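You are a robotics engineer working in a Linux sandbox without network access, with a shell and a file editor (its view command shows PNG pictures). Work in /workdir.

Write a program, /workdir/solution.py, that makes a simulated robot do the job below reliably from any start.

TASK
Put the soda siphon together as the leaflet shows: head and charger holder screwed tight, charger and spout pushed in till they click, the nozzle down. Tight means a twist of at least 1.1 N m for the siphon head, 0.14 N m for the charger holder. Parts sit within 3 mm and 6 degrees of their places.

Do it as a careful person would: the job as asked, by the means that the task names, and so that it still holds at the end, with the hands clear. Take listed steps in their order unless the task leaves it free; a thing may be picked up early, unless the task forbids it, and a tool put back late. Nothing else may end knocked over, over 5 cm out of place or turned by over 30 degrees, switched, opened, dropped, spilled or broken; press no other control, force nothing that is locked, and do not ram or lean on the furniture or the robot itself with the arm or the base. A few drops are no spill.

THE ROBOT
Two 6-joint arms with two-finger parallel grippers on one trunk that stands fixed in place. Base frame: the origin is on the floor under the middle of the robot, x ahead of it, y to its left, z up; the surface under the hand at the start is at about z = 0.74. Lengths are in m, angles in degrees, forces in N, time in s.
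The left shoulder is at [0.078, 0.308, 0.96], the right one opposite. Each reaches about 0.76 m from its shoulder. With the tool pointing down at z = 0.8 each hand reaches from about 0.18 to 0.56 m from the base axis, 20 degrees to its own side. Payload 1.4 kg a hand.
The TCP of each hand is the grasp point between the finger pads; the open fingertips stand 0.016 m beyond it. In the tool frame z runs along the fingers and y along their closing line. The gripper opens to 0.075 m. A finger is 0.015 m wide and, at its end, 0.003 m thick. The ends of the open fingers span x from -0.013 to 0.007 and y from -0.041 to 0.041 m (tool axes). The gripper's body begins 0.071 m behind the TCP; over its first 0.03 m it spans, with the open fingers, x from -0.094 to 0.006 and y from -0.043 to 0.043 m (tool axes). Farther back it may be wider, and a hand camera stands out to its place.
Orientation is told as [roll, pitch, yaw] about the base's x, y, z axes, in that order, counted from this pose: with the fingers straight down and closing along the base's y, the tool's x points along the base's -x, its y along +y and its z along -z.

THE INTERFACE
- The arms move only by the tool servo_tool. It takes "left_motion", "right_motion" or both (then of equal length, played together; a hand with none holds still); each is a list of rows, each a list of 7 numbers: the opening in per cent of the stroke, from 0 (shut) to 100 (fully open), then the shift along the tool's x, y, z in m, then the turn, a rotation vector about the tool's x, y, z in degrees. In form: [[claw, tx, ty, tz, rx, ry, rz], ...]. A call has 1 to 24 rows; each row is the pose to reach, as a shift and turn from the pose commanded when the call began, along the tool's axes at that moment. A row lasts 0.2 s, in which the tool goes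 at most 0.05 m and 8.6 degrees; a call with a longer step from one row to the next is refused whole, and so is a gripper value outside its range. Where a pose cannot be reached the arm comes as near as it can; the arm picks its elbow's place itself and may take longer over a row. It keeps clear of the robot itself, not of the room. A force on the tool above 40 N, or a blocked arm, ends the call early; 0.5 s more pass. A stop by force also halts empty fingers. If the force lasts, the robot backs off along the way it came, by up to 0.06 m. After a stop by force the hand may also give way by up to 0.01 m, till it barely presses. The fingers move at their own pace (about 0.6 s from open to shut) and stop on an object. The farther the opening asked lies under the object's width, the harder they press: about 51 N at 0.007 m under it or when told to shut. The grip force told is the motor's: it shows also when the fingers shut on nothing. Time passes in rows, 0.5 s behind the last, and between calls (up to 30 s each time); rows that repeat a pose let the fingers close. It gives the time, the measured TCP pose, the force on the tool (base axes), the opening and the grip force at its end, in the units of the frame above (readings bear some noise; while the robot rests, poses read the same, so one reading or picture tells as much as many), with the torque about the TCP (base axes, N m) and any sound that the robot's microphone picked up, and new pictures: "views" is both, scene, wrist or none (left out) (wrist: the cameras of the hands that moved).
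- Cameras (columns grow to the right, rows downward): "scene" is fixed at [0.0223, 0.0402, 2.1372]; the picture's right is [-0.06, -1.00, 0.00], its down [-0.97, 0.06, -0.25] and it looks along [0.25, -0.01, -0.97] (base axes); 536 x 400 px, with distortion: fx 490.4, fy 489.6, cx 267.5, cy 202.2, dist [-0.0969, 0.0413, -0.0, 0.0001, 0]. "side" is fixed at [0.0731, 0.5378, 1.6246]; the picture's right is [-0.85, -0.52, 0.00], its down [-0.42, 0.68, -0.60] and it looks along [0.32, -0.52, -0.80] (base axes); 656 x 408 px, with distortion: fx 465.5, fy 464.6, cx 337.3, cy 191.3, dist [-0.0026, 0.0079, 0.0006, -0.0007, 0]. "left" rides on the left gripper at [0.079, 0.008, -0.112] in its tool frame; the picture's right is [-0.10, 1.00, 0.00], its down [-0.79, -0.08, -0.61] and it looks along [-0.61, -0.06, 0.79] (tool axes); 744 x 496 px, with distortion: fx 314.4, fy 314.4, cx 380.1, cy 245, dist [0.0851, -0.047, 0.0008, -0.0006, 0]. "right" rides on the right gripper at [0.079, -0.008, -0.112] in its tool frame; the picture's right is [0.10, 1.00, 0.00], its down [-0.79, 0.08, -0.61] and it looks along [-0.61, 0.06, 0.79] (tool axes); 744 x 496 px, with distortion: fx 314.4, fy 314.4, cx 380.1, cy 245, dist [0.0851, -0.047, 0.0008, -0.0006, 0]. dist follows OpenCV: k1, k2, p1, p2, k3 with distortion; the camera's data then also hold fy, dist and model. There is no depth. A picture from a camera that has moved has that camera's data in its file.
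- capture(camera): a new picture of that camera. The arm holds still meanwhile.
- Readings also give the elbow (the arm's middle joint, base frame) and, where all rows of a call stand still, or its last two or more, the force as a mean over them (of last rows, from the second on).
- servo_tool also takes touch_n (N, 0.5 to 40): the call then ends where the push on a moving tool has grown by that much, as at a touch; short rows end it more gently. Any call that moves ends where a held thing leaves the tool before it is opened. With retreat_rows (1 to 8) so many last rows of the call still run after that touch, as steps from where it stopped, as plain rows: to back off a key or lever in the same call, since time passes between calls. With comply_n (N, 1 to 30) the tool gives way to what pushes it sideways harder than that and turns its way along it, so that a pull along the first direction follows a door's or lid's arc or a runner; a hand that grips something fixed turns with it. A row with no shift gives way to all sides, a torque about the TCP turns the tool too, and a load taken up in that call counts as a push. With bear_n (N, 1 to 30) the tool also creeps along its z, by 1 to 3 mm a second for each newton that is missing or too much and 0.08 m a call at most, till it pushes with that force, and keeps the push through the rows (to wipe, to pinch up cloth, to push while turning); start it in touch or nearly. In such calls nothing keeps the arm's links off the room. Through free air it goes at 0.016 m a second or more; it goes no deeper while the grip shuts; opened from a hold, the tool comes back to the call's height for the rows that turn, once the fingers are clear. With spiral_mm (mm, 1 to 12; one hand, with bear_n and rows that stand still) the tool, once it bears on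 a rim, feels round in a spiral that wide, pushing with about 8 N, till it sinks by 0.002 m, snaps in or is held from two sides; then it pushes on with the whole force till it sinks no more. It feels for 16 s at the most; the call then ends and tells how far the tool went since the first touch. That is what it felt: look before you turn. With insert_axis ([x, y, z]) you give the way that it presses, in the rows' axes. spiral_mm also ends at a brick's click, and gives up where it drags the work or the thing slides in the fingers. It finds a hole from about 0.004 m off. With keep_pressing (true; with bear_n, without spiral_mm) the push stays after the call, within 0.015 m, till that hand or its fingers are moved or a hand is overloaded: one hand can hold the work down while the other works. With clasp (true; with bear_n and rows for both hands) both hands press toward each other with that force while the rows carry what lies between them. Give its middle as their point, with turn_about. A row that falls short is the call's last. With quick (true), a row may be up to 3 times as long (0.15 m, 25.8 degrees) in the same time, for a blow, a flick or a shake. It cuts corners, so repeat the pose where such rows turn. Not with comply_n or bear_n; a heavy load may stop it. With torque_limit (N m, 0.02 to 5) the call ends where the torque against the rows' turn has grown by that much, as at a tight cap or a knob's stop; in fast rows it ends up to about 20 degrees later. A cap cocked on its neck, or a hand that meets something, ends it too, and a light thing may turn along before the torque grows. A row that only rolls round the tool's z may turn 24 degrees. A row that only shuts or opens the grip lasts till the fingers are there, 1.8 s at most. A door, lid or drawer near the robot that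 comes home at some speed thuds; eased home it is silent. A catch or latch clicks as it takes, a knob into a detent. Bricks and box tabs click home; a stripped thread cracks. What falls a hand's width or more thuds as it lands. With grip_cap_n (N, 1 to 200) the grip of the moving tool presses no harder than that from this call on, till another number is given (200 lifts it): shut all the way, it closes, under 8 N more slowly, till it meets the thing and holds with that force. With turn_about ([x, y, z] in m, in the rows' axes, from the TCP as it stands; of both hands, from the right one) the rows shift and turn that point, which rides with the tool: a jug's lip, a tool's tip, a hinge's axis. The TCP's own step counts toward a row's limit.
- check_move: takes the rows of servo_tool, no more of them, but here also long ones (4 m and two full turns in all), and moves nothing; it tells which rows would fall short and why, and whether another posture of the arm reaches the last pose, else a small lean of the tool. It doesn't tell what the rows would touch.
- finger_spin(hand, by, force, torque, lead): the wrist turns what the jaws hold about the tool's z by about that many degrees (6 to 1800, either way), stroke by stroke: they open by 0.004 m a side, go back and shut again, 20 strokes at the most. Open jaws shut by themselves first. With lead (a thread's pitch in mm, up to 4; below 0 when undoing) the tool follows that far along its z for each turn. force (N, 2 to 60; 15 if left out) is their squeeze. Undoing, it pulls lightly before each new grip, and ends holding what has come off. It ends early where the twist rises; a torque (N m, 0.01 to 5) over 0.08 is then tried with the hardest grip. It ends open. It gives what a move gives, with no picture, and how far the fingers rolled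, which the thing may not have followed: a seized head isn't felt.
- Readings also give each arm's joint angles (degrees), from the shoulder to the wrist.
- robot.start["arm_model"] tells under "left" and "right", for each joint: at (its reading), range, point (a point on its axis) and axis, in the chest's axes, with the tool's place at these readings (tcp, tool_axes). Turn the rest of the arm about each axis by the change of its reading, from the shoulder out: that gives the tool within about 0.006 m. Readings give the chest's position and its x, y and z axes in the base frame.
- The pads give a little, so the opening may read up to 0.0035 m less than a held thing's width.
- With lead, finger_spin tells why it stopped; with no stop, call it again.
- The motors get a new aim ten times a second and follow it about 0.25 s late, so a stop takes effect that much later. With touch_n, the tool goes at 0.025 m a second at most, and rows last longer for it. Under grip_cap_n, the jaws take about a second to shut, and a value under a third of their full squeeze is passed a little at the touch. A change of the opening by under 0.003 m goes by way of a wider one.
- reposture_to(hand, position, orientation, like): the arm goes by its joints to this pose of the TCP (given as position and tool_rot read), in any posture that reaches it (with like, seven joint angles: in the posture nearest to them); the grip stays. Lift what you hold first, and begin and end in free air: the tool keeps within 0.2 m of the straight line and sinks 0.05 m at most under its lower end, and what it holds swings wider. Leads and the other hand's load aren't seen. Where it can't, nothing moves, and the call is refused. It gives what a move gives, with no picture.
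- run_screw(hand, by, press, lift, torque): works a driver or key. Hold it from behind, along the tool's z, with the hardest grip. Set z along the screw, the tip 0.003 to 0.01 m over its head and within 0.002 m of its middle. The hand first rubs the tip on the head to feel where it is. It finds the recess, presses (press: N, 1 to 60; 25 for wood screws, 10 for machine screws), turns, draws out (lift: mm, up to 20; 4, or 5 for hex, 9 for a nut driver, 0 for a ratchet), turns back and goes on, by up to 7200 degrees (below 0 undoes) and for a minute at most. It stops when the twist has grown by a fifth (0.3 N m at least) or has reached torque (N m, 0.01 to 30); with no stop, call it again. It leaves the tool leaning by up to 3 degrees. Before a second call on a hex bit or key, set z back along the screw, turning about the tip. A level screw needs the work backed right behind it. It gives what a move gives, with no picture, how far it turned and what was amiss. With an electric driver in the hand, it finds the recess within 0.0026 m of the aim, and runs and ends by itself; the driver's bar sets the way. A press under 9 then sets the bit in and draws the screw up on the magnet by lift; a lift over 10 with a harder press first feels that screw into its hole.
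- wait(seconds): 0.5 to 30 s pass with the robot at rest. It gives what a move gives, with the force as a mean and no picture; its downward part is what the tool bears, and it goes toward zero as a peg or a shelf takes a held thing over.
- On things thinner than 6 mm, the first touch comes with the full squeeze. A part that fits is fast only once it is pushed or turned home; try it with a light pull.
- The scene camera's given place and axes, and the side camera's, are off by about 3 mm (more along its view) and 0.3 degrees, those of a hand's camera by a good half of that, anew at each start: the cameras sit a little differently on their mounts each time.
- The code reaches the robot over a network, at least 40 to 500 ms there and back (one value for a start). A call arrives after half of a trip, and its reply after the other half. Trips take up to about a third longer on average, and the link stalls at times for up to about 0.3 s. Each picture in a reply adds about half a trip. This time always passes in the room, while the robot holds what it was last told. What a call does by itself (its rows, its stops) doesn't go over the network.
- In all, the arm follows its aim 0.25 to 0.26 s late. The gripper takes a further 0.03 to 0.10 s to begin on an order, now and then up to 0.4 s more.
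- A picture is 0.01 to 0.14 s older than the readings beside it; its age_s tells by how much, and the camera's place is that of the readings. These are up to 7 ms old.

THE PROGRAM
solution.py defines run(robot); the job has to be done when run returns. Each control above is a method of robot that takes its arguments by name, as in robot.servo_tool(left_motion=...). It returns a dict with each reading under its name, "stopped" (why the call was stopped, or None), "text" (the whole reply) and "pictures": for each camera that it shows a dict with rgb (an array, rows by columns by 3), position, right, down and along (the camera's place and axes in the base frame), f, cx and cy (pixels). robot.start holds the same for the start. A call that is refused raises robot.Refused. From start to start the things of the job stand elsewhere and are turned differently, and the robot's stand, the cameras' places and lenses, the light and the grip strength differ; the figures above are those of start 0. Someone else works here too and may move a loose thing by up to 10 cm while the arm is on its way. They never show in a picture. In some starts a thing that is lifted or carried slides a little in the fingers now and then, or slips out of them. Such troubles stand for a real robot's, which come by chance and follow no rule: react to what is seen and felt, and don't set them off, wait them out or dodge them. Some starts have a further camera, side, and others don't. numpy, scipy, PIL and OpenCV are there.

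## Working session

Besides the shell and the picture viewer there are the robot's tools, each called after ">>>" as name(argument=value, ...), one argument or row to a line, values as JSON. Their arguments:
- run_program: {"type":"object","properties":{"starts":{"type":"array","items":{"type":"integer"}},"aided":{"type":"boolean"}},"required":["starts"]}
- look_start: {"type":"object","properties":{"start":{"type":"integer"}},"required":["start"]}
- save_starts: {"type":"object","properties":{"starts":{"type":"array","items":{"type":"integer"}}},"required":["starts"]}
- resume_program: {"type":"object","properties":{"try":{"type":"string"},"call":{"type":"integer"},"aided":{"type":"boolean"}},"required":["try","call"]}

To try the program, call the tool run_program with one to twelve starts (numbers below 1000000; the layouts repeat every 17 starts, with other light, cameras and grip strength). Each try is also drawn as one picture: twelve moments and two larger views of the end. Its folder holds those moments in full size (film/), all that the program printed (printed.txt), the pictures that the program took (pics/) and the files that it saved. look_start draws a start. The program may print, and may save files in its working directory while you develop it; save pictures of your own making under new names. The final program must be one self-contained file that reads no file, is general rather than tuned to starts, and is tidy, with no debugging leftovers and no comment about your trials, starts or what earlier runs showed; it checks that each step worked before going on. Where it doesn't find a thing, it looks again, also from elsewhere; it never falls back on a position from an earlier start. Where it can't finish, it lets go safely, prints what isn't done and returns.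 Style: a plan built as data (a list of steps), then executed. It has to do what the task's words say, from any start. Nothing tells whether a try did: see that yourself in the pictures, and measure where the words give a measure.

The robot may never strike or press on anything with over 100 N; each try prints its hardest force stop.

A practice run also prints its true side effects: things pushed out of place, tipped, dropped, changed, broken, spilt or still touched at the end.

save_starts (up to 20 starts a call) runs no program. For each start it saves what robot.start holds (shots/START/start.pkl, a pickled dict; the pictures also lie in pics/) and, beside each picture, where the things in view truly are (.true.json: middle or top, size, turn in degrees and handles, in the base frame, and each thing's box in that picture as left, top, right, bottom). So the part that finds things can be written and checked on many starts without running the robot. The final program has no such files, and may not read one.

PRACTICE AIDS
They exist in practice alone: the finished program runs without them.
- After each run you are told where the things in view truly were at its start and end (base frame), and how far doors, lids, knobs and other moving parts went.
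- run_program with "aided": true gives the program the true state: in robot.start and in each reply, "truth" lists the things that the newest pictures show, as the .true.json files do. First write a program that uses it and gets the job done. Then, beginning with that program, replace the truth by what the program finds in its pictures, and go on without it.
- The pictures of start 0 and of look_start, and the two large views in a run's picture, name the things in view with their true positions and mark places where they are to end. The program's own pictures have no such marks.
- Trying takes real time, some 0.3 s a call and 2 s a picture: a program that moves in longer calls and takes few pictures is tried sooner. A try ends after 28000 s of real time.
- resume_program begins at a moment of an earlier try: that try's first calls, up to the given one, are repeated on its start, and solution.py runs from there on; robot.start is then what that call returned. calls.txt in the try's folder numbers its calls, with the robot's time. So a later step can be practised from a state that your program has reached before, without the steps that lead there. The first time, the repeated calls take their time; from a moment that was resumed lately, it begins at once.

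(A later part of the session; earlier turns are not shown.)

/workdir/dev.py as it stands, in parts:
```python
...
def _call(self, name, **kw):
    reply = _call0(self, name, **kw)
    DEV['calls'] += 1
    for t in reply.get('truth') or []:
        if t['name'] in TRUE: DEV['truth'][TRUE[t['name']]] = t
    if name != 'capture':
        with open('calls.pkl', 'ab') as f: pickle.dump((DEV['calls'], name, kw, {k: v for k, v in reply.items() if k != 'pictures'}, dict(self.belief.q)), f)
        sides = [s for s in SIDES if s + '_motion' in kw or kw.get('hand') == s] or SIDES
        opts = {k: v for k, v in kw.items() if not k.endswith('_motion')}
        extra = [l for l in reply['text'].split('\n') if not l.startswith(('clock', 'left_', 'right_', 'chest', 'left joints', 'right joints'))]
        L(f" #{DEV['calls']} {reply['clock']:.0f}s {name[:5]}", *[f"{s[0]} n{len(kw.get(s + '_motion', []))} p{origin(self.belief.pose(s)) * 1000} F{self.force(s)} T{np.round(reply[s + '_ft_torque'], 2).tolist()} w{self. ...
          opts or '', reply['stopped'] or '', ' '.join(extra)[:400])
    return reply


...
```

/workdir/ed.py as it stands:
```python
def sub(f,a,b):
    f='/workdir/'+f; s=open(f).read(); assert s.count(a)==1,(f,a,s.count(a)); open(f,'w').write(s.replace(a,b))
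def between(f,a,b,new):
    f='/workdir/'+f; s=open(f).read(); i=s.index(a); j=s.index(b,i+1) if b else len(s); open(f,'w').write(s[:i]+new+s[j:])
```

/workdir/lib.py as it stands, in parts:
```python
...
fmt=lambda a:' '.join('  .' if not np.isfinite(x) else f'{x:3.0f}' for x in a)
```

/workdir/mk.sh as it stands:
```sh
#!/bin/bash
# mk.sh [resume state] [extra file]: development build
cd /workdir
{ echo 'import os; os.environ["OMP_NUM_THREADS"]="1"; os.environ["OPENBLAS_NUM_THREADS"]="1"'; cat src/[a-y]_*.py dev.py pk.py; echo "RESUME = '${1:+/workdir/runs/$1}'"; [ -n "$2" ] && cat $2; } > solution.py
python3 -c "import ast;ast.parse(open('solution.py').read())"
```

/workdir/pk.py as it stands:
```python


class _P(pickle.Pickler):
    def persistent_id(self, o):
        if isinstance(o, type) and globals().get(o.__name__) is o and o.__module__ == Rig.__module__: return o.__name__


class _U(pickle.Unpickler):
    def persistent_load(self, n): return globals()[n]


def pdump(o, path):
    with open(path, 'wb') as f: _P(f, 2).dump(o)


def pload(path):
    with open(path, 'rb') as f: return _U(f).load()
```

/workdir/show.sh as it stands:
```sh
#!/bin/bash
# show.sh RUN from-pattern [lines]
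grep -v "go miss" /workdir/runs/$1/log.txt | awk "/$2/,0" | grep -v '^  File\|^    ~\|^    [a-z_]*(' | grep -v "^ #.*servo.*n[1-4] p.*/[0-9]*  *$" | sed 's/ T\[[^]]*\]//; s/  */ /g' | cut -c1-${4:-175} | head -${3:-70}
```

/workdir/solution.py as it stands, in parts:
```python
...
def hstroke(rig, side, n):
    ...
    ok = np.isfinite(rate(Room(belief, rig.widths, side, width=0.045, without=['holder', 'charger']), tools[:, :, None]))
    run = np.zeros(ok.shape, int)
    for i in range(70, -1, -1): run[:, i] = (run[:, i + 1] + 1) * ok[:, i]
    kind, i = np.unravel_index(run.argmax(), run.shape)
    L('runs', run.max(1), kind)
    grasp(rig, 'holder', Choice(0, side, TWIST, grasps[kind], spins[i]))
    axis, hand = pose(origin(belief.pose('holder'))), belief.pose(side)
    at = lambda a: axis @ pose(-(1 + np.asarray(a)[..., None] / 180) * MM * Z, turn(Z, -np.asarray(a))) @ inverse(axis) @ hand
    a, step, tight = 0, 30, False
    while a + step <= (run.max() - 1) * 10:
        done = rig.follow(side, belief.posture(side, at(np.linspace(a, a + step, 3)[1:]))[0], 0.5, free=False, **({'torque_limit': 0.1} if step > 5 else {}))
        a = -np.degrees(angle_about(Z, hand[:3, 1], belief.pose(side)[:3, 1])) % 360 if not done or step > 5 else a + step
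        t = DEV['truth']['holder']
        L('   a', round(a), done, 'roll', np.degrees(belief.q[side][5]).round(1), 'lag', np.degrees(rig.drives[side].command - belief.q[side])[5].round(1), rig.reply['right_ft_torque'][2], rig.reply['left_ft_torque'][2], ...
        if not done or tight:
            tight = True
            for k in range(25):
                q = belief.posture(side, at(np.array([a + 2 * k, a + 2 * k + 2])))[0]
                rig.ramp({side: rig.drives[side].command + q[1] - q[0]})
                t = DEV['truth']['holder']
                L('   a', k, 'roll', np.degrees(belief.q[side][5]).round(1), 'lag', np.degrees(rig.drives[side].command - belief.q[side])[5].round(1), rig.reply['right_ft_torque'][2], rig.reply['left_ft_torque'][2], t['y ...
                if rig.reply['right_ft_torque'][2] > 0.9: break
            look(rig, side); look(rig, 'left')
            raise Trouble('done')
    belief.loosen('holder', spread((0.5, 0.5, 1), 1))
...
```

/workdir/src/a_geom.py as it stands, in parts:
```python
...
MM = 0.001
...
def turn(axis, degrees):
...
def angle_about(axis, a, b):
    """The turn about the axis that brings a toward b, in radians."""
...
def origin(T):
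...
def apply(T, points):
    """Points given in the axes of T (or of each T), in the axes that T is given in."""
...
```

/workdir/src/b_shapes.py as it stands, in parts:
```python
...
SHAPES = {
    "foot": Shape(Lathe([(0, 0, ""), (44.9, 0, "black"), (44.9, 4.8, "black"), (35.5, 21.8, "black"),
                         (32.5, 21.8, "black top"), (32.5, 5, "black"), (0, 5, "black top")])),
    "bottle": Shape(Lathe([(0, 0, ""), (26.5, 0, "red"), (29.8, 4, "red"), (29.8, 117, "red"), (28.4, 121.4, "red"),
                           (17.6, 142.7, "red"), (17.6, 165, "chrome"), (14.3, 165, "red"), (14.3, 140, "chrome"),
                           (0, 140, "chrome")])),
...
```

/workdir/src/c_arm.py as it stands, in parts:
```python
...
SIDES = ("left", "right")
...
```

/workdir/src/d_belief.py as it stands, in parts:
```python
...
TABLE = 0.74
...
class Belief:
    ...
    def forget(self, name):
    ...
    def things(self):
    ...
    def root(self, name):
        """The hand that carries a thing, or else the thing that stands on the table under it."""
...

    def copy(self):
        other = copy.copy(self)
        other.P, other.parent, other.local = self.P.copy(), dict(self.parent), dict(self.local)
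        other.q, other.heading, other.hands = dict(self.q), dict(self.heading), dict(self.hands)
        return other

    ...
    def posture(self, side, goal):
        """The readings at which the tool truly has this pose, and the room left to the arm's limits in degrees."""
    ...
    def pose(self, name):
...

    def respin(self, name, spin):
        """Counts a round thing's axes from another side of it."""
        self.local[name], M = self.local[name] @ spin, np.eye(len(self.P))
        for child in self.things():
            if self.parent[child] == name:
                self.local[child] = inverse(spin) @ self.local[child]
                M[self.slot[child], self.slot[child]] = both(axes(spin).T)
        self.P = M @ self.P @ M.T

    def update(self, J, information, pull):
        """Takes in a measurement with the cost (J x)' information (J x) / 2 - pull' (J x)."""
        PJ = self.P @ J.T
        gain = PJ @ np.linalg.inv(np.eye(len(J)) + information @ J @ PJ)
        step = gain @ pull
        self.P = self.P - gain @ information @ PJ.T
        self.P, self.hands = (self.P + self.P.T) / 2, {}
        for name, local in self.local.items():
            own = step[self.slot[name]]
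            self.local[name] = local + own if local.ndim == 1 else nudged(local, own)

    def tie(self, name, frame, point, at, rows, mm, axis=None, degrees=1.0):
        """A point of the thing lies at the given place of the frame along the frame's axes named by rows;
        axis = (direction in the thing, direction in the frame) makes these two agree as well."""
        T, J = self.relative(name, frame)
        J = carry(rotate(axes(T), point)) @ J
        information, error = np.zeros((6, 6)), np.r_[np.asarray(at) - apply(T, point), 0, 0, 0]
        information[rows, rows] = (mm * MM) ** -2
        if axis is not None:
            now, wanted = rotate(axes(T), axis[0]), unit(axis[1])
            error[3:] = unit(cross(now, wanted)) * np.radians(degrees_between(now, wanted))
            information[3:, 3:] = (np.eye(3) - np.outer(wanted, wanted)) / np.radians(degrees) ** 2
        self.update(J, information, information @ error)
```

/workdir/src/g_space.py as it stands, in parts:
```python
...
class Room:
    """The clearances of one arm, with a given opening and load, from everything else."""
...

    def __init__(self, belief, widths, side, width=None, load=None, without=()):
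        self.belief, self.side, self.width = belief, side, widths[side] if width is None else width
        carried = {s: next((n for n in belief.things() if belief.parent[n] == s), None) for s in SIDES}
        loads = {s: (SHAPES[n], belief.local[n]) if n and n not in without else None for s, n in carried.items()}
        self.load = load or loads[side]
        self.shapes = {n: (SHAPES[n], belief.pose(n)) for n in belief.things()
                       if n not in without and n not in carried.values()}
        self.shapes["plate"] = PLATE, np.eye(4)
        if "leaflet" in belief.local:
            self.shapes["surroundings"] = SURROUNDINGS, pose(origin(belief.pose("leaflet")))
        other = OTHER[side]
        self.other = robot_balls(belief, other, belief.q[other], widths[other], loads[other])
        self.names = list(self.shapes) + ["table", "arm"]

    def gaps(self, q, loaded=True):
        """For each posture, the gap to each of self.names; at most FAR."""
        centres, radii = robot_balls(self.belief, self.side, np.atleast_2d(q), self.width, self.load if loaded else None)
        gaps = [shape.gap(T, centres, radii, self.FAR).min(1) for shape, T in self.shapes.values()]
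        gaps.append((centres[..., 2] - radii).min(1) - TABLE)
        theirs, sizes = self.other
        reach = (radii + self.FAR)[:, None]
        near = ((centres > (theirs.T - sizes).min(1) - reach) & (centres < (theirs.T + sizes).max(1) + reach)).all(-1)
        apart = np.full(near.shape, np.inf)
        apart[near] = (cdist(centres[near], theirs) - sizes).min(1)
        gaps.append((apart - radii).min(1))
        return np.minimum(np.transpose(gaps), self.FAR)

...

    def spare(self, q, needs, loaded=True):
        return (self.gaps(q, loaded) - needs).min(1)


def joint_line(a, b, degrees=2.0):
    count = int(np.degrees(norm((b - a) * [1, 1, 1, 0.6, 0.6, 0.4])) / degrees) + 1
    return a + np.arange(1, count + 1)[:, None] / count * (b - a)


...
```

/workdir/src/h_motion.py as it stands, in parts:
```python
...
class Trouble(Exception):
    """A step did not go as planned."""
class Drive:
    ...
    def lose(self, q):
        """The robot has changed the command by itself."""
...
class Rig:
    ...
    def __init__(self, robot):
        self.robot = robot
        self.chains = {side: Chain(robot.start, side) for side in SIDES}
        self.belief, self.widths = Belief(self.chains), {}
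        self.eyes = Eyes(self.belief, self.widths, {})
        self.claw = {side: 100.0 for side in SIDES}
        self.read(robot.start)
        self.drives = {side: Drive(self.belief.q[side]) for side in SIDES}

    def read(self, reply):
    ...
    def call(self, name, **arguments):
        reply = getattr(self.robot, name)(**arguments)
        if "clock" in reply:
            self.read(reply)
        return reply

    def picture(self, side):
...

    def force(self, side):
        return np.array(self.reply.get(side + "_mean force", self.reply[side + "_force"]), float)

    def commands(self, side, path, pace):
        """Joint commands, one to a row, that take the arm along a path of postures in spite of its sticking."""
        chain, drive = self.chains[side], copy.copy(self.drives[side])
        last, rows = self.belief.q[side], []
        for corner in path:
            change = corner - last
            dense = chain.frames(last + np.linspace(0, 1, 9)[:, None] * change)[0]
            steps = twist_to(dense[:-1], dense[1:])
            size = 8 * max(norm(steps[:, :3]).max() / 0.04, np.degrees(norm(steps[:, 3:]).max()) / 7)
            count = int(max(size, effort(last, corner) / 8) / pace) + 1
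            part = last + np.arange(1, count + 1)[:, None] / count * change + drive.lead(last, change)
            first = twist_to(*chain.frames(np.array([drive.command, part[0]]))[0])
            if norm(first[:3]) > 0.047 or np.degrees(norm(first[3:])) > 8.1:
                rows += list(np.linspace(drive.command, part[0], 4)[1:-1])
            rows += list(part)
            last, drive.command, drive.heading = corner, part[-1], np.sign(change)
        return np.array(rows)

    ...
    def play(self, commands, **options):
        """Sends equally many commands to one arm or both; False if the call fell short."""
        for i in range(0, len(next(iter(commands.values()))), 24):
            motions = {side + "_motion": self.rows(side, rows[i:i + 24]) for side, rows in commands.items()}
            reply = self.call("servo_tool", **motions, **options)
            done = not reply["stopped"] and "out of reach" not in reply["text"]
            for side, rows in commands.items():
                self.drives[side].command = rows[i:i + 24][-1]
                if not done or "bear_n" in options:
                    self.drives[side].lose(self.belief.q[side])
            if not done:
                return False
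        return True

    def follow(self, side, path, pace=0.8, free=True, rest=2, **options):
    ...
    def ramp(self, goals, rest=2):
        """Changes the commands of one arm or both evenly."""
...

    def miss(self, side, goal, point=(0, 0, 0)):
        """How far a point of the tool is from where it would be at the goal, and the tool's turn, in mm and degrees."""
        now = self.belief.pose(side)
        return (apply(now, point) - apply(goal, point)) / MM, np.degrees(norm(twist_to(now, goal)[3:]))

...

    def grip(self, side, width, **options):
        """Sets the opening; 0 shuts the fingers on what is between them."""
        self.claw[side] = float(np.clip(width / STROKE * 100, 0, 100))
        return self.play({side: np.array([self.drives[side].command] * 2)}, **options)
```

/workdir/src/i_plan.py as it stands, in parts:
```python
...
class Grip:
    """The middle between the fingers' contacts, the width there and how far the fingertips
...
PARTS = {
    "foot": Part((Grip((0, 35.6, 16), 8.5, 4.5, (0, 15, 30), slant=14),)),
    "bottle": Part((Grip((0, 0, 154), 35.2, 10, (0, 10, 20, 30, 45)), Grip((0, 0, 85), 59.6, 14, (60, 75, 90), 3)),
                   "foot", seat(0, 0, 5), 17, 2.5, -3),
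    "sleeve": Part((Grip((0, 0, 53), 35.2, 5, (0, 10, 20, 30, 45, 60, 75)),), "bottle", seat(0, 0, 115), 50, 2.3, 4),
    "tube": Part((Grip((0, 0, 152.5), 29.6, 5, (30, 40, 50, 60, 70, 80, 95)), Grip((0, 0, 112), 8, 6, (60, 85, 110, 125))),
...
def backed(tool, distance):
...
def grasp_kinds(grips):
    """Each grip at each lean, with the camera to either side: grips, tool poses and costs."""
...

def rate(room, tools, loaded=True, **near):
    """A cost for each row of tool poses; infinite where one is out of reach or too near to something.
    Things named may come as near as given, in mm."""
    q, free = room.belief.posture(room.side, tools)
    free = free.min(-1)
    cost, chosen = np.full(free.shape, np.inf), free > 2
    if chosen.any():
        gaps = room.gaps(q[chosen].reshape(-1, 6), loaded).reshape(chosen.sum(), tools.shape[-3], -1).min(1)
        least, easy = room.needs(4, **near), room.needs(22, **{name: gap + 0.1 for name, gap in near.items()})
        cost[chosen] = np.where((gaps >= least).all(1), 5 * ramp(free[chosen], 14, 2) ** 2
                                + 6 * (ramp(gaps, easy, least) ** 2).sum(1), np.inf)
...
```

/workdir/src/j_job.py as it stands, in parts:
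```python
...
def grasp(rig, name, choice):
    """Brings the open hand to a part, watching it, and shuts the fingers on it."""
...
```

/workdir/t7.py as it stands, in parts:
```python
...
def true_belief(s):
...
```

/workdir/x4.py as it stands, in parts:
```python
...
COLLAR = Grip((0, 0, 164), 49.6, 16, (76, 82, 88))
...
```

```bash
cd /workdir; grep "   a \|== \|Trouble\|Error\|runs\| on " runs/022_start9/log.txt | grep -v "foot on\|sleeve on\|tube on\|gasket on\|bottle on\|foot in\|head on\|spout on\|charger on" | sed 's/  */ /g' | cut -c1-130 | head -110
```

```text
== step 25 hstroke ['right', 0] after call 533 real 0s cpu 1
runs [16 4 16 4] 0
 a 29 True roll -49.1 lag 0.5 0.09 0.0 -113.0 0.946 None None
 a 58 True roll -20.4 lag 0.4 0.11 -0.03 -142.0 0.946 None None
 a 88 True roll 8.2 lag 0.1 0.08 -0.11 -172.0 0.946 None None
 a 117 True roll 37.0 lag 0.3 0.12 -0.08 159.0 0.945 None None
 a 147 True roll 67.2 lag 0.0 0.06 -0.09 129.0 0.945 None None
 holder on head [52.1 -0.5 47. ] tilt 0.6 yaw 111 true [0.332, -0.089, 0.983] z[0.945, 1.02] tilt 0 yaw 129.0
== step 26 hstroke ['right', 1] after call 548 real 53s cpu 3
runs [16 4 16 4] 0
 a 5 False roll -73.6 lag -0.8 -0.09 -0.03 123.0 0.945 None stopped in row 3 (right hand): the torque grew by the amount asked; th
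 a 0 roll -73.6 lag 1.2 0.1 -0.02 123.0 0.945 None
 a 1 roll -71.8 lag 1.5 0.11 0.0 121.0 0.946 None
 a 2 roll -69.5 lag 1.3 0.06 0.02 119.0 0.946 None
 a 3 roll -67.7 lag 1.5 0.08 0.02 117.0 0.945 None
 a 4 roll -65.7 lag 1.5 0.11 0.01 115.0 0.945 None
 a 5 roll -63.3 lag 1.1 0.12 0.05 113.0 0.945 None
 a 6 roll -61.5 lag 1.3 0.11 -0.03 111.0 0.945 None
 a 7 roll -59.6 lag 1.5 0.1 0.01 109.0 0.945 None
 a 8 roll -57.2 lag 1.1 0.08 0.03 107.0 0.945 None
 a 9 roll -55.5 lag 1.4 0.09 -0.02 105.0 0.945 None
 a 10 roll -53.2 lag 1.1 0.08 -0.01 103.0 0.945 None
 a 11 roll -51.4 lag 1.3 0.09 -0.03 101.0 0.945 None
 a 12 roll -49.7 lag 1.6 0.1 -0.05 99.0 0.945 None
 a 13 roll -47.4 lag 1.3 0.08 -0.03 97.0 0.945 None
 a 14 roll -45.7 lag 1.6 0.13 0.0 95.0 0.945 None
 a 15 roll -43.3 lag 1.2 0.1 0.01 93.0 0.945 None
 a 16 roll -41.6 lag 1.5 0.13 0.02 91.0 0.945 None
 a 17 roll -39.5 lag 1.3 0.11 0.04 89.0 0.945 None
 a 18 roll -37.5 lag 1.3 0.13 0.0 87.0 0.945 None
 a 19 roll -35.5 lag 1.2 0.08 0.06 85.0 0.945 None
 a 20 roll -33.8 lag 1.6 0.12 -0.06 83.0 0.945 None
 a 21 roll -31.5 lag 1.2 0.11 -0.04 81.0 0.945 None
 a 22 roll -29.8 lag 1.5 0.14 -0.05 79.0 0.945 None
 a 23 roll -27.8 lag 1.4 0.13 -0.02 77.0 0.945 None
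 a 24 roll -25.7 lag 1.2 0.09 -0.03 75.0 0.945 None
 raise Trouble('done')
<run_path>.Trouble: done
 holder on head [51.9 0.1 46.3] tilt 0.8 yaw 112 true [0.332, -0.089, 0.982] z[0.945, 1.019] tilt 0 yaw 75.0
```

```bash
cd /workdir
python3 - <<'E'
from ed import *
sub('x5.py',", **({'torque_limit': 0.1} if step > 5 else {}))",")\n        done = rig.reply['right_ft_torque'][2] < 0.19")
sub('x5.py',"0, 30, False","0, 15, False")
sub('x5.py',"a = -np.degrees(angle_about(Z, hand[:3, 1], belief.pose(side)[:3, 1])) % 360 if not done or step > 5 else a + step","a += step")
sub('x5.py',"range(25)","range(30)")
E
./mk.sh 022_start9/state26.pkl x5.py
```

```text
(no output)
```

>>> resume_program(
  try="022_start9",
  call=548,
  aided=true,
)

```text
start 9: the program ran to its end; ended at 1150 s after 142 calls; force stops 0; side effects: siphon head is still touched; siphon holder is still touched; picture: runs/023_start9/film.png
truly, at the start (base frame, m): siphon foot middle [0.353, -0.092, 0.751], turned -178.0 degrees; siphon bottle middle [0.427, 0.233, 0.822], turned 85.0 degrees; neck sleeve middle [0.356, 0.059, 0.768], turned 2.0 degrees; riser tube middle [0.474, 0.074, 0.75], turned 96.0 degrees; head gasket middle [0.452, 0.011, 0.743], turned -97.0 degrees; siphon head middle [0.501, -0.13, 0.774], turned -139.0 degrees; siphon spout middle [0.392, -0.32, 0.778], turned -90.0 degrees; soda charger middle [0.494, -0.406, 0.772], turned 161.0 degrees; charger holder middle [0.327, -0.415, 0.777], turned 116.0 degrees; ice block middle [0.31, 0.47, 0.757], turned -96.0 degrees; drying block middle [0.39, -0.27, 0.76], turned -90.0 degrees; gold strainer lid middle [0.415, 0.43, 0.764], turned -90.0 degrees; ice dish middle [0.31, 0.5, 0.744], turned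 -90.0 degrees; ice block middle [0.31, 0.53, 0.757], turned -82.0 degrees; gold shaker tin middle [0.415, 0.535, 0.795], turned -90.0 degrees; gold shaker cap middle [0.51, 0.43, 0.751], turned -90.0 degrees
truly, at the end (base frame, m): siphon foot middle [0.291, -0.056, 0.751], turned -86.0 degrees; siphon bottle middle [0.29, -0.056, 0.828], turned -37.0 degrees; siphon head middle [0.313, -0.058, 0.933], turned -40.0 degrees; siphon spout middle [0.258, -0.094, 0.933], turned -40.0 degrees; charger holder middle [0.329, -0.089, 0.978], turned -85.0 degrees; drying block middle [0.391, -0.27, 0.76], turned -90.0 degrees; leaflet middle [0.694, -0.07, 0.873], turned -90.0 degrees
FAILED 32 hstroke ['right', 7] Trouble('done')
```

```bash
cd /workdir; grep "   a \|== \|Trouble\|Error\|runs\| on " runs/023_start9/log.txt | grep -v "foot on\|sleeve on\|tube on\|gasket on\|bottle on\|foot in\|head on\|spout on\|charger on" | sed 's/  */ /g; s/None//g' | cut -c1-130 | awk '!/True/ || NR%3==0' | head -110
```

```text
== step 26 hstroke ['right', 1] after call 548 real 0s cpu 1
runs [16 4 16 4] 0
 a 15 True roll -64.2 lag 0.4 0.1 0.03 114.0 0.945  
 a 60 True roll -19.6 lag 0.4 0.15 -0.01 69.0 0.945  
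 a 105 True roll 24.3 lag 0.3 0.1 0.0 24.0 0.945  
 a 150 True roll 70.0 lag 0.1 0.09 0.0 -21.0 0.945  
 holder on head [51.9 -0.5 45.5] tilt 1.0 yaw 111 true [0.332, -0.089, 0.982] z[0.945, 1.019] tilt 0 yaw -20.0
== step 27 hstroke ['right', 2] after call 568 real 71s cpu 3
runs [16 4 16 4] 0
 a 45 True roll -34.1 lag 0.4 0.13 0.01 -64.0 0.944  
 a 90 True roll 9.7 lag 0.4 0.12 -0.03 -109.0 0.944  
 a 135 True roll 54.4 lag 0.3 0.1 -0.12 -155.0 0.944  
 holder on head [52.2 -0.7 44.7] tilt 0.8 yaw 111 true [0.331, -0.09, 0.981] z[0.944, 1.018] tilt 0 yaw -170.0
== step 28 hstroke ['right', 3] after call 588 real 133s cpu 5
runs [16 4 16 4] 0
 a 30 True roll -48.4 lag 0.1 0.11 -0.03 160.0 0.944  
 a 75 True roll -4.2 lag 0.0 0.09 -0.08 115.0 0.943  
 a 120 True roll 39.9 lag 0.1 0.11 -0.05 70.0 0.943  
 holder on head [52.2 -0.5 44. ] tilt 0.6 yaw 111 true [0.331, -0.09, 0.98] z[0.943, 1.017] tilt 0 yaw 40.0
== step 29 hstroke ['right', 4] after call 608 real 205s cpu 6
runs [16 4 17 4] 2
 a 15 True roll -75.6 lag 0.2 0.11 0.06 26.0 0.943  
 a 60 True roll -29.0 lag 0.2 0.13 0.04 -19.0 0.943  
 a 105 True roll 15.7 lag 0.2 0.11 -0.09 -64.0 0.942  
 a 150 True roll 62.1 lag 0.2 0.1 -0.11 -109.0 0.942  
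 holder on head [52.1 -0.2 43.6] tilt 0.7 yaw 121 true [0.332, -0.089, 0.979] z[0.942, 1.016] tilt 0 yaw -111.0
== step 30 hstroke ['right', 5] after call 629 real 283s cpu 7
runs [17 4 17 4] 0
 a 45 True roll -43.5 lag 0.4 0.12 -0.07 -155.0 0.942  
 a 90 True roll 0.8 lag 0.1 0.12 -0.04 160.0 0.942  
 a 135 True roll 45.2 lag 0.1 0.12 -0.03 115.0 0.941  
 holder on head [52. -0.2 43.2] tilt 0.4 yaw 121 true [0.331, -0.089, 0.978] z[0.941, 1.015] tilt 0 yaw 100.0
== step 31 hstroke ['right', 6] after call 650 real 355s cpu 8
runs [17 4 17 4] 0
 a 30 True roll -58.4 lag -0.0 0.12 -0.03 70.0 0.941  
 a 75 True roll -14.2 lag 0.3 0.13 0.02 25.0 0.941  
 a 120 True roll 29.8 lag 0.2 0.11 -0.06 -20.0 0.941  
 holder on head [52. -0.3 42.3] tilt 0.5 yaw 121 true [0.331, -0.089, 0.978] z[0.941, 1.015] tilt 0 yaw -50.0
== step 32 hstroke ['right', 7] after call 671 real 430s cpu 9
runs [18 4 17 4] 0
 a 15 True roll -74.2 lag 0.2 0.18 -0.14 -64.0 0.941  
 a 30 False roll -60.2 lag 1.6 0.27 -0.14 -78.0 0.941  
 a 0 roll -57.9 lag 1.3 0.31 -0.31 -80.0 0.941 
 a 1 roll -55.8 lag 1.2 0.33 -0.28 -82.0 0.941 
 a 2 roll -53.7 lag 1.1 0.33 -0.22 -84.0 0.941 
 a 3 roll -52.7 lag 2.2 0.52 -0.35 -85.0 0.941 
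 a 4 roll -51.9 lag 3.4 0.74 -0.62 -85.0 0.941 
 a 5 roll -50.6 lag 4.0 0.82 -0.72 -85.0 0.941 
 a 6 roll -48.5 lag 4.0 0.81 -0.7 -85.0 0.941 
 a 7 roll -47.7 lag 5.1 1.02 -0.81 -85.0 0.941 
 raise Trouble('done')
<run_path>.Trouble: done
 holder on head [51.8 -0.2 41.8] tilt 0.7 yaw 124 true [0.329, -0.089, 0.978] z[0.941, 1.015] tilt 0 yaw -85.0
```

```bash
cd /workdir
cat > t14.py <<'E'
from lib import *
from t7 import true_belief
for s in range(17):
    b=true_belief(s).belief
    print(f'{s:2d}',' '.join(f"{n[:4]} {origin(b.pose(n))[0]*100:2.0f},{origin(b.pose(n))[1]*100:3.0f}" if n in b.local else f'{n[:4]}       ' for n in ['leaflet','foot','bottle','sleeve','tube','gasket','head','block','charger','holder']))
rig=true_belief(0); b=rig.belief
for n in b.things():
    if n!='leaflet': b.forget(n)
BODY=Grip((0,0,108),59.6,18,(68,72,76,80,84)); COLLAR=Grip((0,0,164),49.6,16,(68,72,76,80,84))
spins=pose(R=turn(Z,np.arange(0,360,5)))
def up(g):
    G=grasp_kinds([g])[1]; return G[G[:,2,0]>0]
xs=np.arange(0.24,0.40,0.02); ys=np.arange(0.06,-0.15,-0.02)
print('y',(ys*100).round())
for x in xs:
    L=[[],[],[],[]]
    for y in ys:
        T=pose((x,y,TABLE+0.005))
        for k,g in enumerate((BODY,COLLAR)):
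            tools=T@spins@up(g)[:,None]
            c=rate(Room(b,rig.widths,'left',width=0.075),np.stack([tools,backed(tools,0.045)],2))
            ok=np.isfinite(c).any(0); L[k].append(ok.sum()*5)
            if ok.any(): az=np.degrees(np.arctan2(*tools[0,c.min(0).argmin(),1::-1,2]))
        H=T@pose((0,0,.162),turn(Z,az+90))
        for k,(P,g) in enumerate(((H,PARTS['head'].grips[0].grasp(15,0)),(H@pose((.052,0,.038)),Grip((0,0,50),30.2,10,()).grasp(15,0)))):
            q,room=b.posture('right',P@spins@g); ok=np.r_[room>4,room>4,False]
            L[2+k].append(max(len(r) for r in ''.join('1' if o else '0' for o in ok).split('0'))*5)
    print(f'{x:.2f}',' | '.join(fmt(l) for l in L))
E
python3 t14.py
```

```text
 0 leaf        foot 49, -9 bott 42, 12 slee 49,  3 tube 56, -6 gask 54, 14 head 37, -2 bloc 33,-28 char 48,-35 hold 52,-21
 1 leaf 56,  3 foot 40,  6 bott 34, 20 slee 32, -5 tube 34,-15 gask 36, 32 head 49,-15 bloc 35,-18 char 38, -5 hold 49,-28
 2 leaf 55,-12 foot 39,  5 bott 31, -6 slee 28,-14 tube 29,-18 gask 33, 19 head 56,-42 bloc 42,-22 char 43,-10 hold 36,-34
 3 leaf 51, -7 foot 41, -3 bott 27,  3 slee 37, 11 tube 28, -3 gask 34, 20 head 34,-25 bloc 23,-27 char 44,-34 hold 44,-14
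 4 leaf 56,-12 foot 36, -2 bott 48, 12 slee 26, -6 tube 52,-56 gask 28, 13 head 44,-19 bloc 35,-25 char 35,-11 hold 23,-27
 5 leaf        foot 41,  3 bott 53, 12 slee 36,-15 tube 30,-28 gask 29, 15 head 26, -3 bloc 34,-27 char 31,-14 hold 26,-38
 6 leaf 56,  1 foot 46,  3 bott 42, 17 slee 28, 14 tube 23,  2 gask 48, 33 head 36,-33 bloc 42,-14 char 49,-27 hold 50,-12
 7 leaf 56, -2 foot 49, 24 bott 42, 11 slee 24, 14 tube 33,-13 gask 25,  3 head 40, -3 bloc 34,-22 char 42,-14 hold 25,-19
 8 leaf 56,-12 foot 46,-15 bott 50, 15 slee 41,  2 tube 22, -8 gask 37,  9 head 45,-31 bloc 30,-34 char 48,-41 hold 32,-21
 9 leaf        foot 35, -9 bott 43, 23 slee 36,  6 tube 38,  6 gask 45,  1 head 51,-11 bloc 39,-27 char 49,-41 hold 33,-42
10 leaf 56,  4 foot 36,  8 bott 49, 14 slee 40, 19 tube 56, 11 gask 44, 30 head 45,-13 bloc 34,-14 char 44,-29 hold 53,-21
11 leaf 51,-12 foot 22,-10 bott 21, 13 slee 32, -7 tube 48, -3 gask 34, 18 head 41,-36 bloc 24,-26 char 33,-37 hold 26,-46
12 leaf 51,  3 foot 37,  6 bott 32, 28 slee 42, 17 tube 20, -8 gask 21, 27 head 41,-16 bloc 28,-13 char 25,  1 hold 30,-31
13 leaf 50, -6 foot 27, -5 bott 33, 10 slee 25,  9 tube 41,  8 gask 43,-11 head 43,-38 bloc 30,-24 char 20,-30 hold 18,-24
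14 leaf 61, -9 foot 41,  5 bott 49, 18 slee 31, -2 tube 55,  6 gask 41, 25 head 49,-20 bloc 35,-22 char 46,-41 hold 39,-34
15 leaf 50, 10 foot 40, 11 bott 28,  8 slee 20,  6 tube 27, -1 gask 21, 17 head 46,-21 bloc 29,-17 char 25,-28 hold 24, -1
16 leaf 56, -7 foot 34, 19 bott 39,-17 slee 39, -8 tube 48,  9 gask 33, -7 head 45,-29 bloc 35,-31 char 30,-16 hold 56,-34
y [  6.   4.   2.  -0.  -2.  -4.  -6.  -8. -10. -12. -14.]
0.24  45  40  35  30  30  25  25  20  20  15  15 |  35  30  30  25  25  20  25  20  20  15  15 | 200 215 225 225 225 225 230 225 230 225 225 | 145 160 170 185 190 195 200 205 200 200 200
0.26  40  35  30  30  30  30  25  25  20  20  15 |  30  30  25  25  25  25  20  20  15  15  10 | 190 205 220 225 225 225 225 230 225 225 230 | 130 145 165 170 185 190 195 200 200 205 200
0.28  35  30  35  30  25  25  20  20  15  15  15 |  30  25  30  25  25  20  20  20  20  15  15 | 180 195 215 225 225 225 230 225 225 225 225 | 110 135 150 165 170 180 190 195 200 200 200
0.30  30  35  30  25  25  25  25  20  20  15  15 |  25  30  25  20  25  20  20  15  15  10  15 | 165 185 200 215 225 225 225 230 225 225 230 |  85 110 135 150 160 170 180 185 195 195 195
0.32  35  30  25  30  25  25  20  20  15  15  10 |  30  25  20  25  20  20  20  20  15  15  10 | 155 170 190 205 215 225 230 225 230 225 225 |   0  85 115 135 145 160 170 180 180 185 190
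0.34  30  30  25  25  20  20  20  20  15  15  15 |  50  50  50  45  40  40  30  35  30  25  30 | 135 155 175 190 205 220 225 230 225 230 225 |   0   0  90 115 130 145 155 165 170 175 180
0.36  30  25  25  20  25  20  20  15  15  10  10 |  50  45  40  40  35  35  40  30  30  20  20 | 110 140 160 175 190 205 215 225 225 225 230 |   0   0   0  80 105 125 140 150 155 165 175
0.38  35  25  25  20  20  15  20  15  15  15  10 |  45  40  40  35  40  30  30  25  25  20  15 |  60 115 140 160 175 190 200 210 220 225 225 |   0   0   0   0  80 105 125 135 150 160 165
0.40  45  40  35  30  25  25  15  15  10  10   5 |  40  40  40  35  30  35  30  30  20  20  20 |   0  65 110 140 155 170 185 200 205 210 225 |   0   0   0   0  45  80 105 125 140 130 160
```

```bash
cd /workdir; cat runs/015_start9/log.txt runs/01[79]_start9/log.txt runs/02*/log.txt | grep LOOK | grep -o "[a-z]\{4\}[+?!]" | sort | uniq -c | awk '{printf "%s %s; ",$2,$1}'; echo; grep -h "LOOK.*!" runs/015_start9/log.txt runs/01[79]_start9/log.txt runs/02*/log.txt | cut -c1-150 | head -20; ./show.sh 015_start9 "step 2" 200 150 | grep "LOOK\|==\|in hand" | head -60
```

```text
bloc+ 100; bloc? 2; bott+ 127; bott? 7; char! 2; char+ 63; char? 6; foot+ 119; foot? 1; gask+ 38; gask? 1; head+ 157; head? 3; hold+ 73; hold? 3; left+ 70; righ+ 132; slee+ 40; slee? 3; spou! 25; spou+ 53; spou? 22; tube+ 33; tube? 1; 
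 #461 LOOK l left+0.33/1 bloc+0.70/1 hold+0.78/0 char+0.67/1 head+0.34/1 spou!0.12/1
 #481 LOOK l left+0.30/1 bloc+0.67/1 hold+0.69/0 char+0.38/1 head+0.37/1 spou!0.18/1
 #499 LOOK l left+0.30/1 bloc+0.66/0 hold+0.61/0 char?0.29/1 head+0.34/0 spou!0.18/1
 #504 LOOK l left+0.32/1 bloc+0.68/0 hold+0.59/0 char+0.44/1 head+0.35/0 spou!0.18/1
 #449 LOOK l left+0.33/1 bloc?0.24/2 hold?0.16/0 char!0.03/0 head+0.34/1
 #454 LOOK l left+0.33/1 bloc?0.23/1 hold?0.19/1 char!0.04/0 head+0.38/1 spou?0.14/1
 #479 LOOK r righ+0.33/1 bott+0.51/1 char+0.30/0 head+0.38/1 spou!0.18/1
 #493 LOOK r righ+0.31/1 bott?0.02/0 foot?0.04/1 char?0.22/0 head?0.20/2 spou!0.06/1
 #535 LOOK r righ+0.25/0 bott+0.41/1 foot+0.45/2 hold+0.44/1 head+0.39/2 spou!0.13/1
 #537 LOOK r righ+0.25/0 bott+0.50/1 foot+0.47/1 hold+0.49/3 head+0.35/1 spou!0.13/2
 #551 LOOK r righ+0.21/0 bott+0.47/1 foot+0.45/0 hold+0.51/0 head+0.40/1 spou!0.16/1
 #553 LOOK r righ+0.25/0 bott+0.49/0 foot+0.46/0 hold+0.45/0 head+0.34/1 spou!0.15/1
 #551 LOOK r righ+0.21/0 bott+0.46/1 foot+0.45/1 hold+0.45/0 head+0.41/1 spou!0.15/1
 #553 LOOK r righ+0.25/0 bott+0.53/1 foot+0.46/0 hold+0.41/1 head+0.34/1 spou!0.13/0
 #571 LOOK r righ+0.17/0 bott+0.50/1 foot+0.45/0 hold+0.50/1 head+0.40/1 spou!0.15/1
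 #573 LOOK r righ+0.24/1 bott+0.52/1 foot+0.46/1 hold+0.47/1 head+0.35/1 spou!0.13/1
 #591 LOOK r righ+0.18/0 bott+0.49/1 foot+0.45/1 hold+0.50/1 head+0.44/1 spou!0.17/0
 #593 LOOK r righ+0.24/1 bott+0.50/0 foot+0.46/0 hold+0.47/1 head+0.41/1 spou!0.14/1
 #612 LOOK r righ+0.20/0 bott+0.49/1 foot+0.39/1 hold+0.58/0 head+0.38/1 spou!0.15/0
 #614 LOOK r righ+0.21/0 bott+0.52/0 foot+0.43/1 hold+0.41/1 head+0.44/1 spou!0.14/1
== step 2 fit ['bottle'] after call 38 real 75s cpu 21
 #41 LOOK l left+0.51/1 bott+0.49/1 foot+0.70/1 tube+0.55/1 slee+0.60/1
 #43 LOOK l left+0.56/1 bott+0.46/1 foot+0.83/1 tube+0.59/1 slee+0.63/0
 #47 LOOK l left+0.46/1 bott+0.43/1 gask+0.51/1 foot+0.68/1 tube+0.54/1 slee+0.65/1 char+0.59/1 head+0.62/1
 bottle in hand [ -0.3 -1.2 160.7] ax [ 0.2 0.4 -57.3] to seat [114.5 289.4 33.2] 2.1deg sd [26.3 10.4 1. ] ERR [-4. 2.2 0.8] tilt 2/2
 #50 LOOK l left+0.15/0 bott+0.43/1 foot+0.70/1 bloc+0.72/3 slee+0.60/1
 bottle in hand [ -0.1 -1.3 160.2] ax [ 0.3 0.4 -57.3] to seat [-8.3 -2.2 33.6] 0.9deg sd [0.8 1.1 1. ] ERR [ 1. -0.3 1.1] tilt 1/1
 #52 LOOK r righ+0.56/0 bott?0.28/2 gask+0.54/1 foot+0.55/2 tube+0.68/1 head+0.53/1
 bottle in hand [ -0.1 -1.3 160.2] ax [ 0.3 0.4 -57.3] to seat [-7.8 -2.1 33.7] 0.9deg sd [0.8 1.1 1. ] ERR [ 0.5 -0.2 1.3] tilt 1/1
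 #57 LOOK l left+0.17/0 bott+0.50/1 foot+0.67/2 bloc+0.64/3 slee+0.62/2
 bottle in hand [ -0.4 -1.3 160.1] ax [ 0.4 0.4 -57.3] to seat [ 0.9 1.3 19.5] 0.2deg sd [0.6 0.5 0.8] ERR [0.1 0.2 1.1] tilt 0/0
 #58 LOOK r righ+0.58/0 bott?0.29/1 gask+0.55/0 foot+0.55/0 tube+0.69/1 head+0.55/0
 bottle in hand [ -0.4 -1.3 160.1] ax [ 0.4 0.4 -57.3] to seat [ 0.9 1.3 19.5] 0.2deg sd [0.6 0.6 0.8] ERR [0.1 0.2 1.1] tilt 0/0
 #62 LOOK l left+0.17/0 bott+0.49/0 foot+0.69/2 bloc+0.66/2 slee+0.62/1
 bottle in hand [ -0.4 -1.3 160. ] ax [ 0.4 0.4 -57.3] to seat [-0.9 0.5 19. ] 0.5deg sd [0.5 0.5 0.8] ERR [ 0.9 -0.4 2.6] tilt 1/1
 #63 LOOK r righ+0.55/0 bott?0.31/1 gask+0.53/0 foot+0.53/1 tube+0.68/0
 bottle in hand [ -0.4 -1.3 160. ] ax [ 0.4 0.4 -57.3] to seat [-0.9 0.4 19. ] 0.5deg sd [0.5 0.5 0.8] ERR [ 0.9 -0.4 2.6] tilt 1/1
 #65 LOOK l left+0.16/0 bott+0.49/0 foot+0.67/1 bloc+0.65/1 slee+0.65/1
 bottle in hand [ -0.4 -1.3 160. ] ax [ 0.4 0.5 -57.3] to seat [ 0. -0.6 8.3] 0.4deg sd [0.5 0.4 0.7] ERR [ 0.4 -0.2 0.9] tilt 0/0
 #66 LOOK r righ+0.55/0 bott?0.30/1 gask+0.55/0 foot+0.57/0 tube+0.64/0
 bottle in hand [ -0.4 -1.3 160. ] ax [ 0.4 0.5 -57.3] to seat [ 0. -0.6 8.3] 0.4deg sd [0.5 0.5 0.7] ERR [ 0.4 -0.2 1.9] tilt 0/0
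 #68 LOOK l left+0.18/1 bott+0.51/0 foot+0.69/0 bloc+0.66/1 slee+0.65/0
 bottle in hand [ -0.5 -1.3 160. ] ax [ 0.4 0.5 -57.3] to seat [0.5 0.7 1.2] 0.3deg sd [0.4 0.4 0.7] ERR [ 1. -0.5 1.8] tilt 0/0
 #71 LOOK l left+0.17/0 bott+0.51/1 foot+0.71/1 bloc+0.63/1 slee+0.57/1 spou+0.40/0
 #72 LOOK r righ+0.56/0 bott+0.42/1 gask+0.53/0 foot+0.61/0 tube+0.65/1
== step 3 fit ['sleeve'] after call 72 real 133s cpu 26
 #77 LOOK r righ+0.63/1 bott+0.43/2 gask+0.42/1 tube+0.72/1 slee+0.55/1 head+0.44/1
 #79 LOOK r righ+0.57/1 tube+0.68/1 slee+0.49/2 head+0.42/1
 #84 LOOK r righ+0.56/1 bott+0.54/1 gask+0.42/1 tube+0.74/1 slee+0.39/0 head+0.43/1
 sleeve in hand [ 8.6 -0.3 64.5] ax [ -9.3 0.3 -56.5] to seat [-76. -91.8 -85. ] 1.4deg sd [7.3 6.1 0.9] ERR [-1.5 2.1 -1.1] tilt 1/1
 #87 LOOK r righ+0.54/1 bott+0.54/2 gask+0.65/0 foot+0.77/1 slee+0.47/0 head+0.48/1
 sleeve in hand [ 8.7 -0.8 64.6] ax [ -9.4 0.7 -56.5] to seat [ 0.9 -1.8 68. ] 0.3deg sd [0.7 0.6 0.9] ERR [ 0.1 0.3 -0.5] tilt 1/1
 #92 LOOK l left+0.33/1 bott+0.56/1 gask+0.61/1 foot+0.76/0 bloc+0.72/0 tube+0.77/0 slee+0.70/1 hold+0.74/0 char+0.60/0 head+0.43/1 spou+0.50/0
 sleeve in hand [ 8.8 -0.8 64.2] ax [ -9.3 0.8 -56.5] to seat [ 1.1 -1.4 68.3] 0.4deg sd [0.5 0.5 0.7] ERR [-0. 0.9 -0.2] tilt 1/1
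 #97 LOOK r righ+0.54/1 bott+0.43/1 gask+0.55/0 foot+0.64/0 slee+0.39/0 head+0.42/1
 sleeve in hand [ 8.8 -0.8 64.4] ax [ -9.3 0.8 -56.5] to seat [-0.4 -0.4 51.9] 0.1deg sd [0.4 0.4 0.6] ERR [ 0. 0.5 -0.6] tilt 0/0
 #98 LOOK l left+0.33/1 bott+0.52/0 gask+0.60/0 foot+0.76/1 bloc+0.74/0 tube+0.76/0 slee+0.69/0 hold+0.75/0 char+0.60/0 head+0.33/1 spou+0.51/0
 sleeve in hand [ 8.8 -0.8 64.3] ax [ -9.3 0.8 -56.5] to seat [-0.4 -0.4 51.9] 0.1deg sd [0.4 0.4 0.5] ERR [ 0. 0.5 -0.6] tilt 0/0
 #100 LOOK r righ+0.54/1 bott+0.42/2 gask+0.57/2 foot+0.74/1 slee+0.38/0 head+0.43/1
 sleeve in hand [ 8.8 -0.8 64.5] ax [ -9.4 0.8 -56.5] to seat [-0.4 -0.3 42.8] 0.1deg sd [0.4 0.3 0.5] ERR [ 0.1 0.3 -0.7] tilt 0/0
 #101 LOOK l left+0.33/1 bott+0.55/1 gask+0.61/1 foot+0.75/1 bloc+0.73/0 tube+0.76/0 slee+0.69/0 hold+0.75/0 char+0.60/0 spou+0.52/0
 sleeve in hand [ 8.8 -0.8 64.4] ax [ -9.4 0.8 -56.5] to seat [-0.4 -0.4 42.8] 0.1deg sd [0.4 0.3 0.5] ERR [ 0.1 0.5 -0.7] tilt 0/0
 #103 LOOK r righ+0.58/1 bott+0.41/1 gask+0.53/0 foot+0.75/1 slee+0.35/0 head+0.48/1
 sleeve in hand [ 8.7 -0.8 64.6] ax [ -9.4 0.8 -56.5] to seat [-0.4 0.5 4.1] 0.1deg sd [0.3 0.3 0.5] ERR [ 0.4 0.6 -0.4] tilt 0/0
 #106 LOOK r righ+0.62/1 bott+0.38/0 gask+0.52/0 foot+0.74/1 tube+0.63/0 slee+0.49/1 head+0.46/1
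 #107 LOOK l left+0.33/1 bott+0.49/1 gask+0.60/1 foot+0.72/1 bloc+0.71/1 tube+0.77/1 slee+0.33/0 hold+0.75/0 char+0.60/0 spou+0.55/1
== step 4 fit ['tube'] after call 107 real 190s cpu 31
 #113 LOOK l left+0.52/1 gask+0.62/2 tube+0.73/1 head+0.44/1
 #115 LOOK l left+0.42/1 gask+0.60/1 tube+0.61/1 head+0.41/1
 #119 LOOK l left+0.34/1 gask+0.62/1 tube+0.73/1 head+0.42/0
 tube in hand [107.5 -0.2 -24.6] ax [-54.2 0. 18.7] to seat [146. 21.5 16.4] 85.2deg sd [ 3. 11.7 2.8] ERR [-0.8 2.3 -1.3] tilt 85/86
 #121 LOOK l left+0.40/1 foot+0.53/1 tube+0.80/0
 tube in hand [106.8 -0.2 -24.7] ax [-54.1 0. 18.9] to seat [220.1 253.4 -2. ] 86.4deg sd [20. 17.6 5.7] ERR [-3.5 -0.8 -1.7] tilt 86/87
 #126 LOOK l left+0.57/1 gask+0.75/1 foot+0.58/0 tube+0.74/1 head+0.58/1
 #129 LOOK r righ+0.57/0 foot+0.75/1 tube+0.76/1
 #131 LOOK r righ+0.57/0 foot+0.70/2 tube+0.74/2
 #136 LOOK r righ+0.52/1 foot+0.74/1 tube+0.78/2
 tube in hand [127.1 -1.1 94.9] ax [-48.5 0.5 -30.6] to seat [214. 254.3 4.6] 83.6deg sd [20.1 17. 5.8] ERR [-2.9 -0.4 -6. ] tilt 83/85
 #140 LOOK r righ+0.24/1 tube+0.30/2
 tube in hand [124. -0.7 99.2] ax [-47.8 0.3 -31.5] to seat [ 3.2 4.2 169.8] 1.1deg sd [4.3 3.5 1.4] ERR [1.7 8.3 1.3] tilt 1/2
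```

```bash
cd /workdir; mkdir -p bak; cp -r src bak/src_c5; python3 - <<'E'
from ed import *
# ---- belief: no respin
between('src/d_belief.py','    def respin(self','    def update(self','')
sub('src/d_belief.py','''    def copy(self):''','''    def stack(self, name):
        """The thing and all that stands or falls with it."""
        return [other for other in self.things() if self.root(other) == self.root(name)]

    def load(self, side):
        return next((name for name in self.things() if self.parent[name] == side), None)

    def copy(self):''')
sub('src/d_belief.py','information[rows, rows] = (mm * MM) ** -2','information[rows, rows] = (np.asarray(mm) * MM) ** -2')
sub('src/g_space.py','''carried = {s: next((n for n in belief.things() if belief.parent[n] == s), None) for s in SIDES}''','''carried = {s: belief.load(s) for s in SIDES}''')
sub('src/g_space.py','''width=None, load=None, without=()):
        self.belief, self.side''','''width=None, without=()):
        self.belief, self.side''')
sub('src/g_space.py','self.load = load or loads[side]','self.load = loads[side]')
between('src/g_space.py','''
    def spare(self''','''

def joint_line''','')
sub('src/g_space.py','def gaps(self, q, loaded=True):','def gaps(self, q):')
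sub('src/g_space.py','self.load if loaded else None)','self.load)')

# ---- rig: grips, sounds, lost things
sub('src/h_motion.py','''        self.claw = {side: 100.0 for side in SIDES}
''','''        self.claw = {side: 100.0 for side in SIDES}
        self.grips, self.missing, self.heard = {}, {}, ""
''')
sub('src/h_motion.py','''        if "clock" in reply:
            self.read(reply)
        return reply
''','''        self.heard += str(reply.get("heard") or "")
        if "clock" in reply:
            self.read(reply)
        return reply

    def feel_grips(self):
        """Fingers that have shut all the way have lost what they held."""
        for side in [side for side in self.grips if self.widths[side] < 2.5 * MM]:
            name = self.belief.load(side)
            del self.grips[side]
            if name:
                self.missing[name] = apply(self.belief.pose(name), SHAPES[name].centre)
                self.belief.forget(name)
            raise Trouble(f"the {name or 'siphon'} has slipped out of the fingers")
''')
between('src/h_motion.py','    def force(self','    def commands(','')
sub('src/h_motion.py','''                if not done or "bear_n" in options:
                    self.drives[side].lose(self.belief.q[side])
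''','''                if not done:
                    self.drives[side].lose(self.belief.q[side])
            self.feel_grips()
''')
sub('src/h_motion.py','''    def miss(self, side, goal''','''    def relax(self, *sides):
        """The arms cease to press."""
        self.ramp({side: self.belief.q[side] + self.drives[side].trail[:, 0] for side in sides})
        for side in sides:
            self.drives[side].heading = np.zeros(6)

    def miss(self, side, goal''')
sub('src/h_motion.py','''    def grip(self, side, width, **options):''','''    def grip(self, side, width):''')
sub('src/h_motion.py','''[self.drives[side].command] * 2)}, **options)''','''[self.drives[side].command] * 2)})''')
sub('dev.py','F{self.force(s)}','F{np.array(reply.get(s + "_mean force", reply[s + "_force"]))}'.replace('"',"'"))
E
cat > t15.py <<'E'
from lib import *
from t7 import true_belief
rig=true_belief(1); b=rig.belief
for n in b.things():
    if n!='leaflet': b.forget(n)
spins=pose(R=turn(Z,np.arange(0,360,3)))
for z,w,bite in ((95,59.6,18),(108,59.6,18),(164,49.6,16)):
  for t in (72,76,80,84,88):
    g=Grip((0,0,z),w,bite,()).grasp(t,180); line=f'z{z} t{t} up{g[2,0]:.1f} '
    for x,y in ((.26,-.05),(.30,0),(.30,-.05),(.30,-.1),(.36,-.05)):
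        tools=pose((x,y,.745))@spins@g
        c=rate(Room(b,rig.widths,'left',width=0.075),np.stack([tools,backed(tools,0.045)],1)); ok=np.isfinite(c)
        az=np.degrees(np.arctan2(tools[ok,1,2],tools[ok,0,2]))
        line+=f'| {c.min():4.1f} '+(f'{az.min():4.0f}..{az.max():4.0f}' if ok.any() else ' '*10)
    print(line)
E
sed -i 's/gaps = room.gaps(q\[chosen\].reshape(-1, 6), loaded)/gaps = room.gaps(q[chosen].reshape(-1, 6))/; s/def rate(room, tools, loaded=True, \*\*near)/def rate(room, tools, **near)/' src/i_plan.py; python3 t15.py
```

```text
z95 t72 up1.0 |  0.0 -138..-120|  0.0 -129..-108|  0.0 -132..-117|  0.0 -135..-120|  0.0 -123..-111
z95 t76 up1.0 |  0.1 -135..-120|  0.0 -126..-111|  0.2 -129..-117|  0.3 -132..-123|  0.3 -123..-114
z95 t80 up1.0 |  1.7 -132..-123|  1.8 -123..-111|  1.8 -126..-120|  1.9 -129..-126|  1.9 -120..-114
z95 t84 up1.0 |  inf           |  inf           |  7.8 -120..-120|  6.0 -126..-126|  8.0 -117..-117
z95 t88 up1.0 |  inf           |  inf           |  inf           |  inf           |  inf           
z108 t72 up1.0 |  0.0 -138..-120|  0.0 -129..-108|  0.0 -132..-117|  0.0 -132..-120|  0.0 -123..-111
z108 t76 up1.0 |  0.2 -135..-120|  0.2 -126..-111|  0.2 -129..-117|  0.3 -132..-123|  0.3 -123..-114
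z108 t80 up1.0 |  1.5 -129..-123|  1.2 -123..-111|  1.5 -126..-120|  1.6 -129..-126|  1.6 -120..-114
z108 t84 up1.0 |  5.6 -126..-126|  4.4 -117..-114|  4.8 -123..-120|  3.9 -126..-126|  4.1 -117..-117
z108 t88 up1.0 |  inf           |  inf           |  inf           |  inf           |  inf           
z164 t72 up1.0 |  0.0 -132..-120|  0.0 -126..-108|  0.0 -129..-114|  0.0 -132..-120|  0.0 -123..  24
z164 t76 up1.0 |  0.2 -132..-120|  0.2 -123..-111|  0.3 -126..-117|  0.3 -129..-123|  0.2 -120..  15
z164 t80 up1.0 |  1.6 -129..-123|  1.6 -120..-111|  1.6 -123..-120|  1.6 -126..-126|  1.6 -117..-114
z164 t84 up1.0 |  inf           |  4.0 -114..-114|  3.8 -120..-120|  4.0 -126..-126|  inf           
z164 t88 up1.0 |  inf           |  inf           |  inf           |  inf           |  inf           
```

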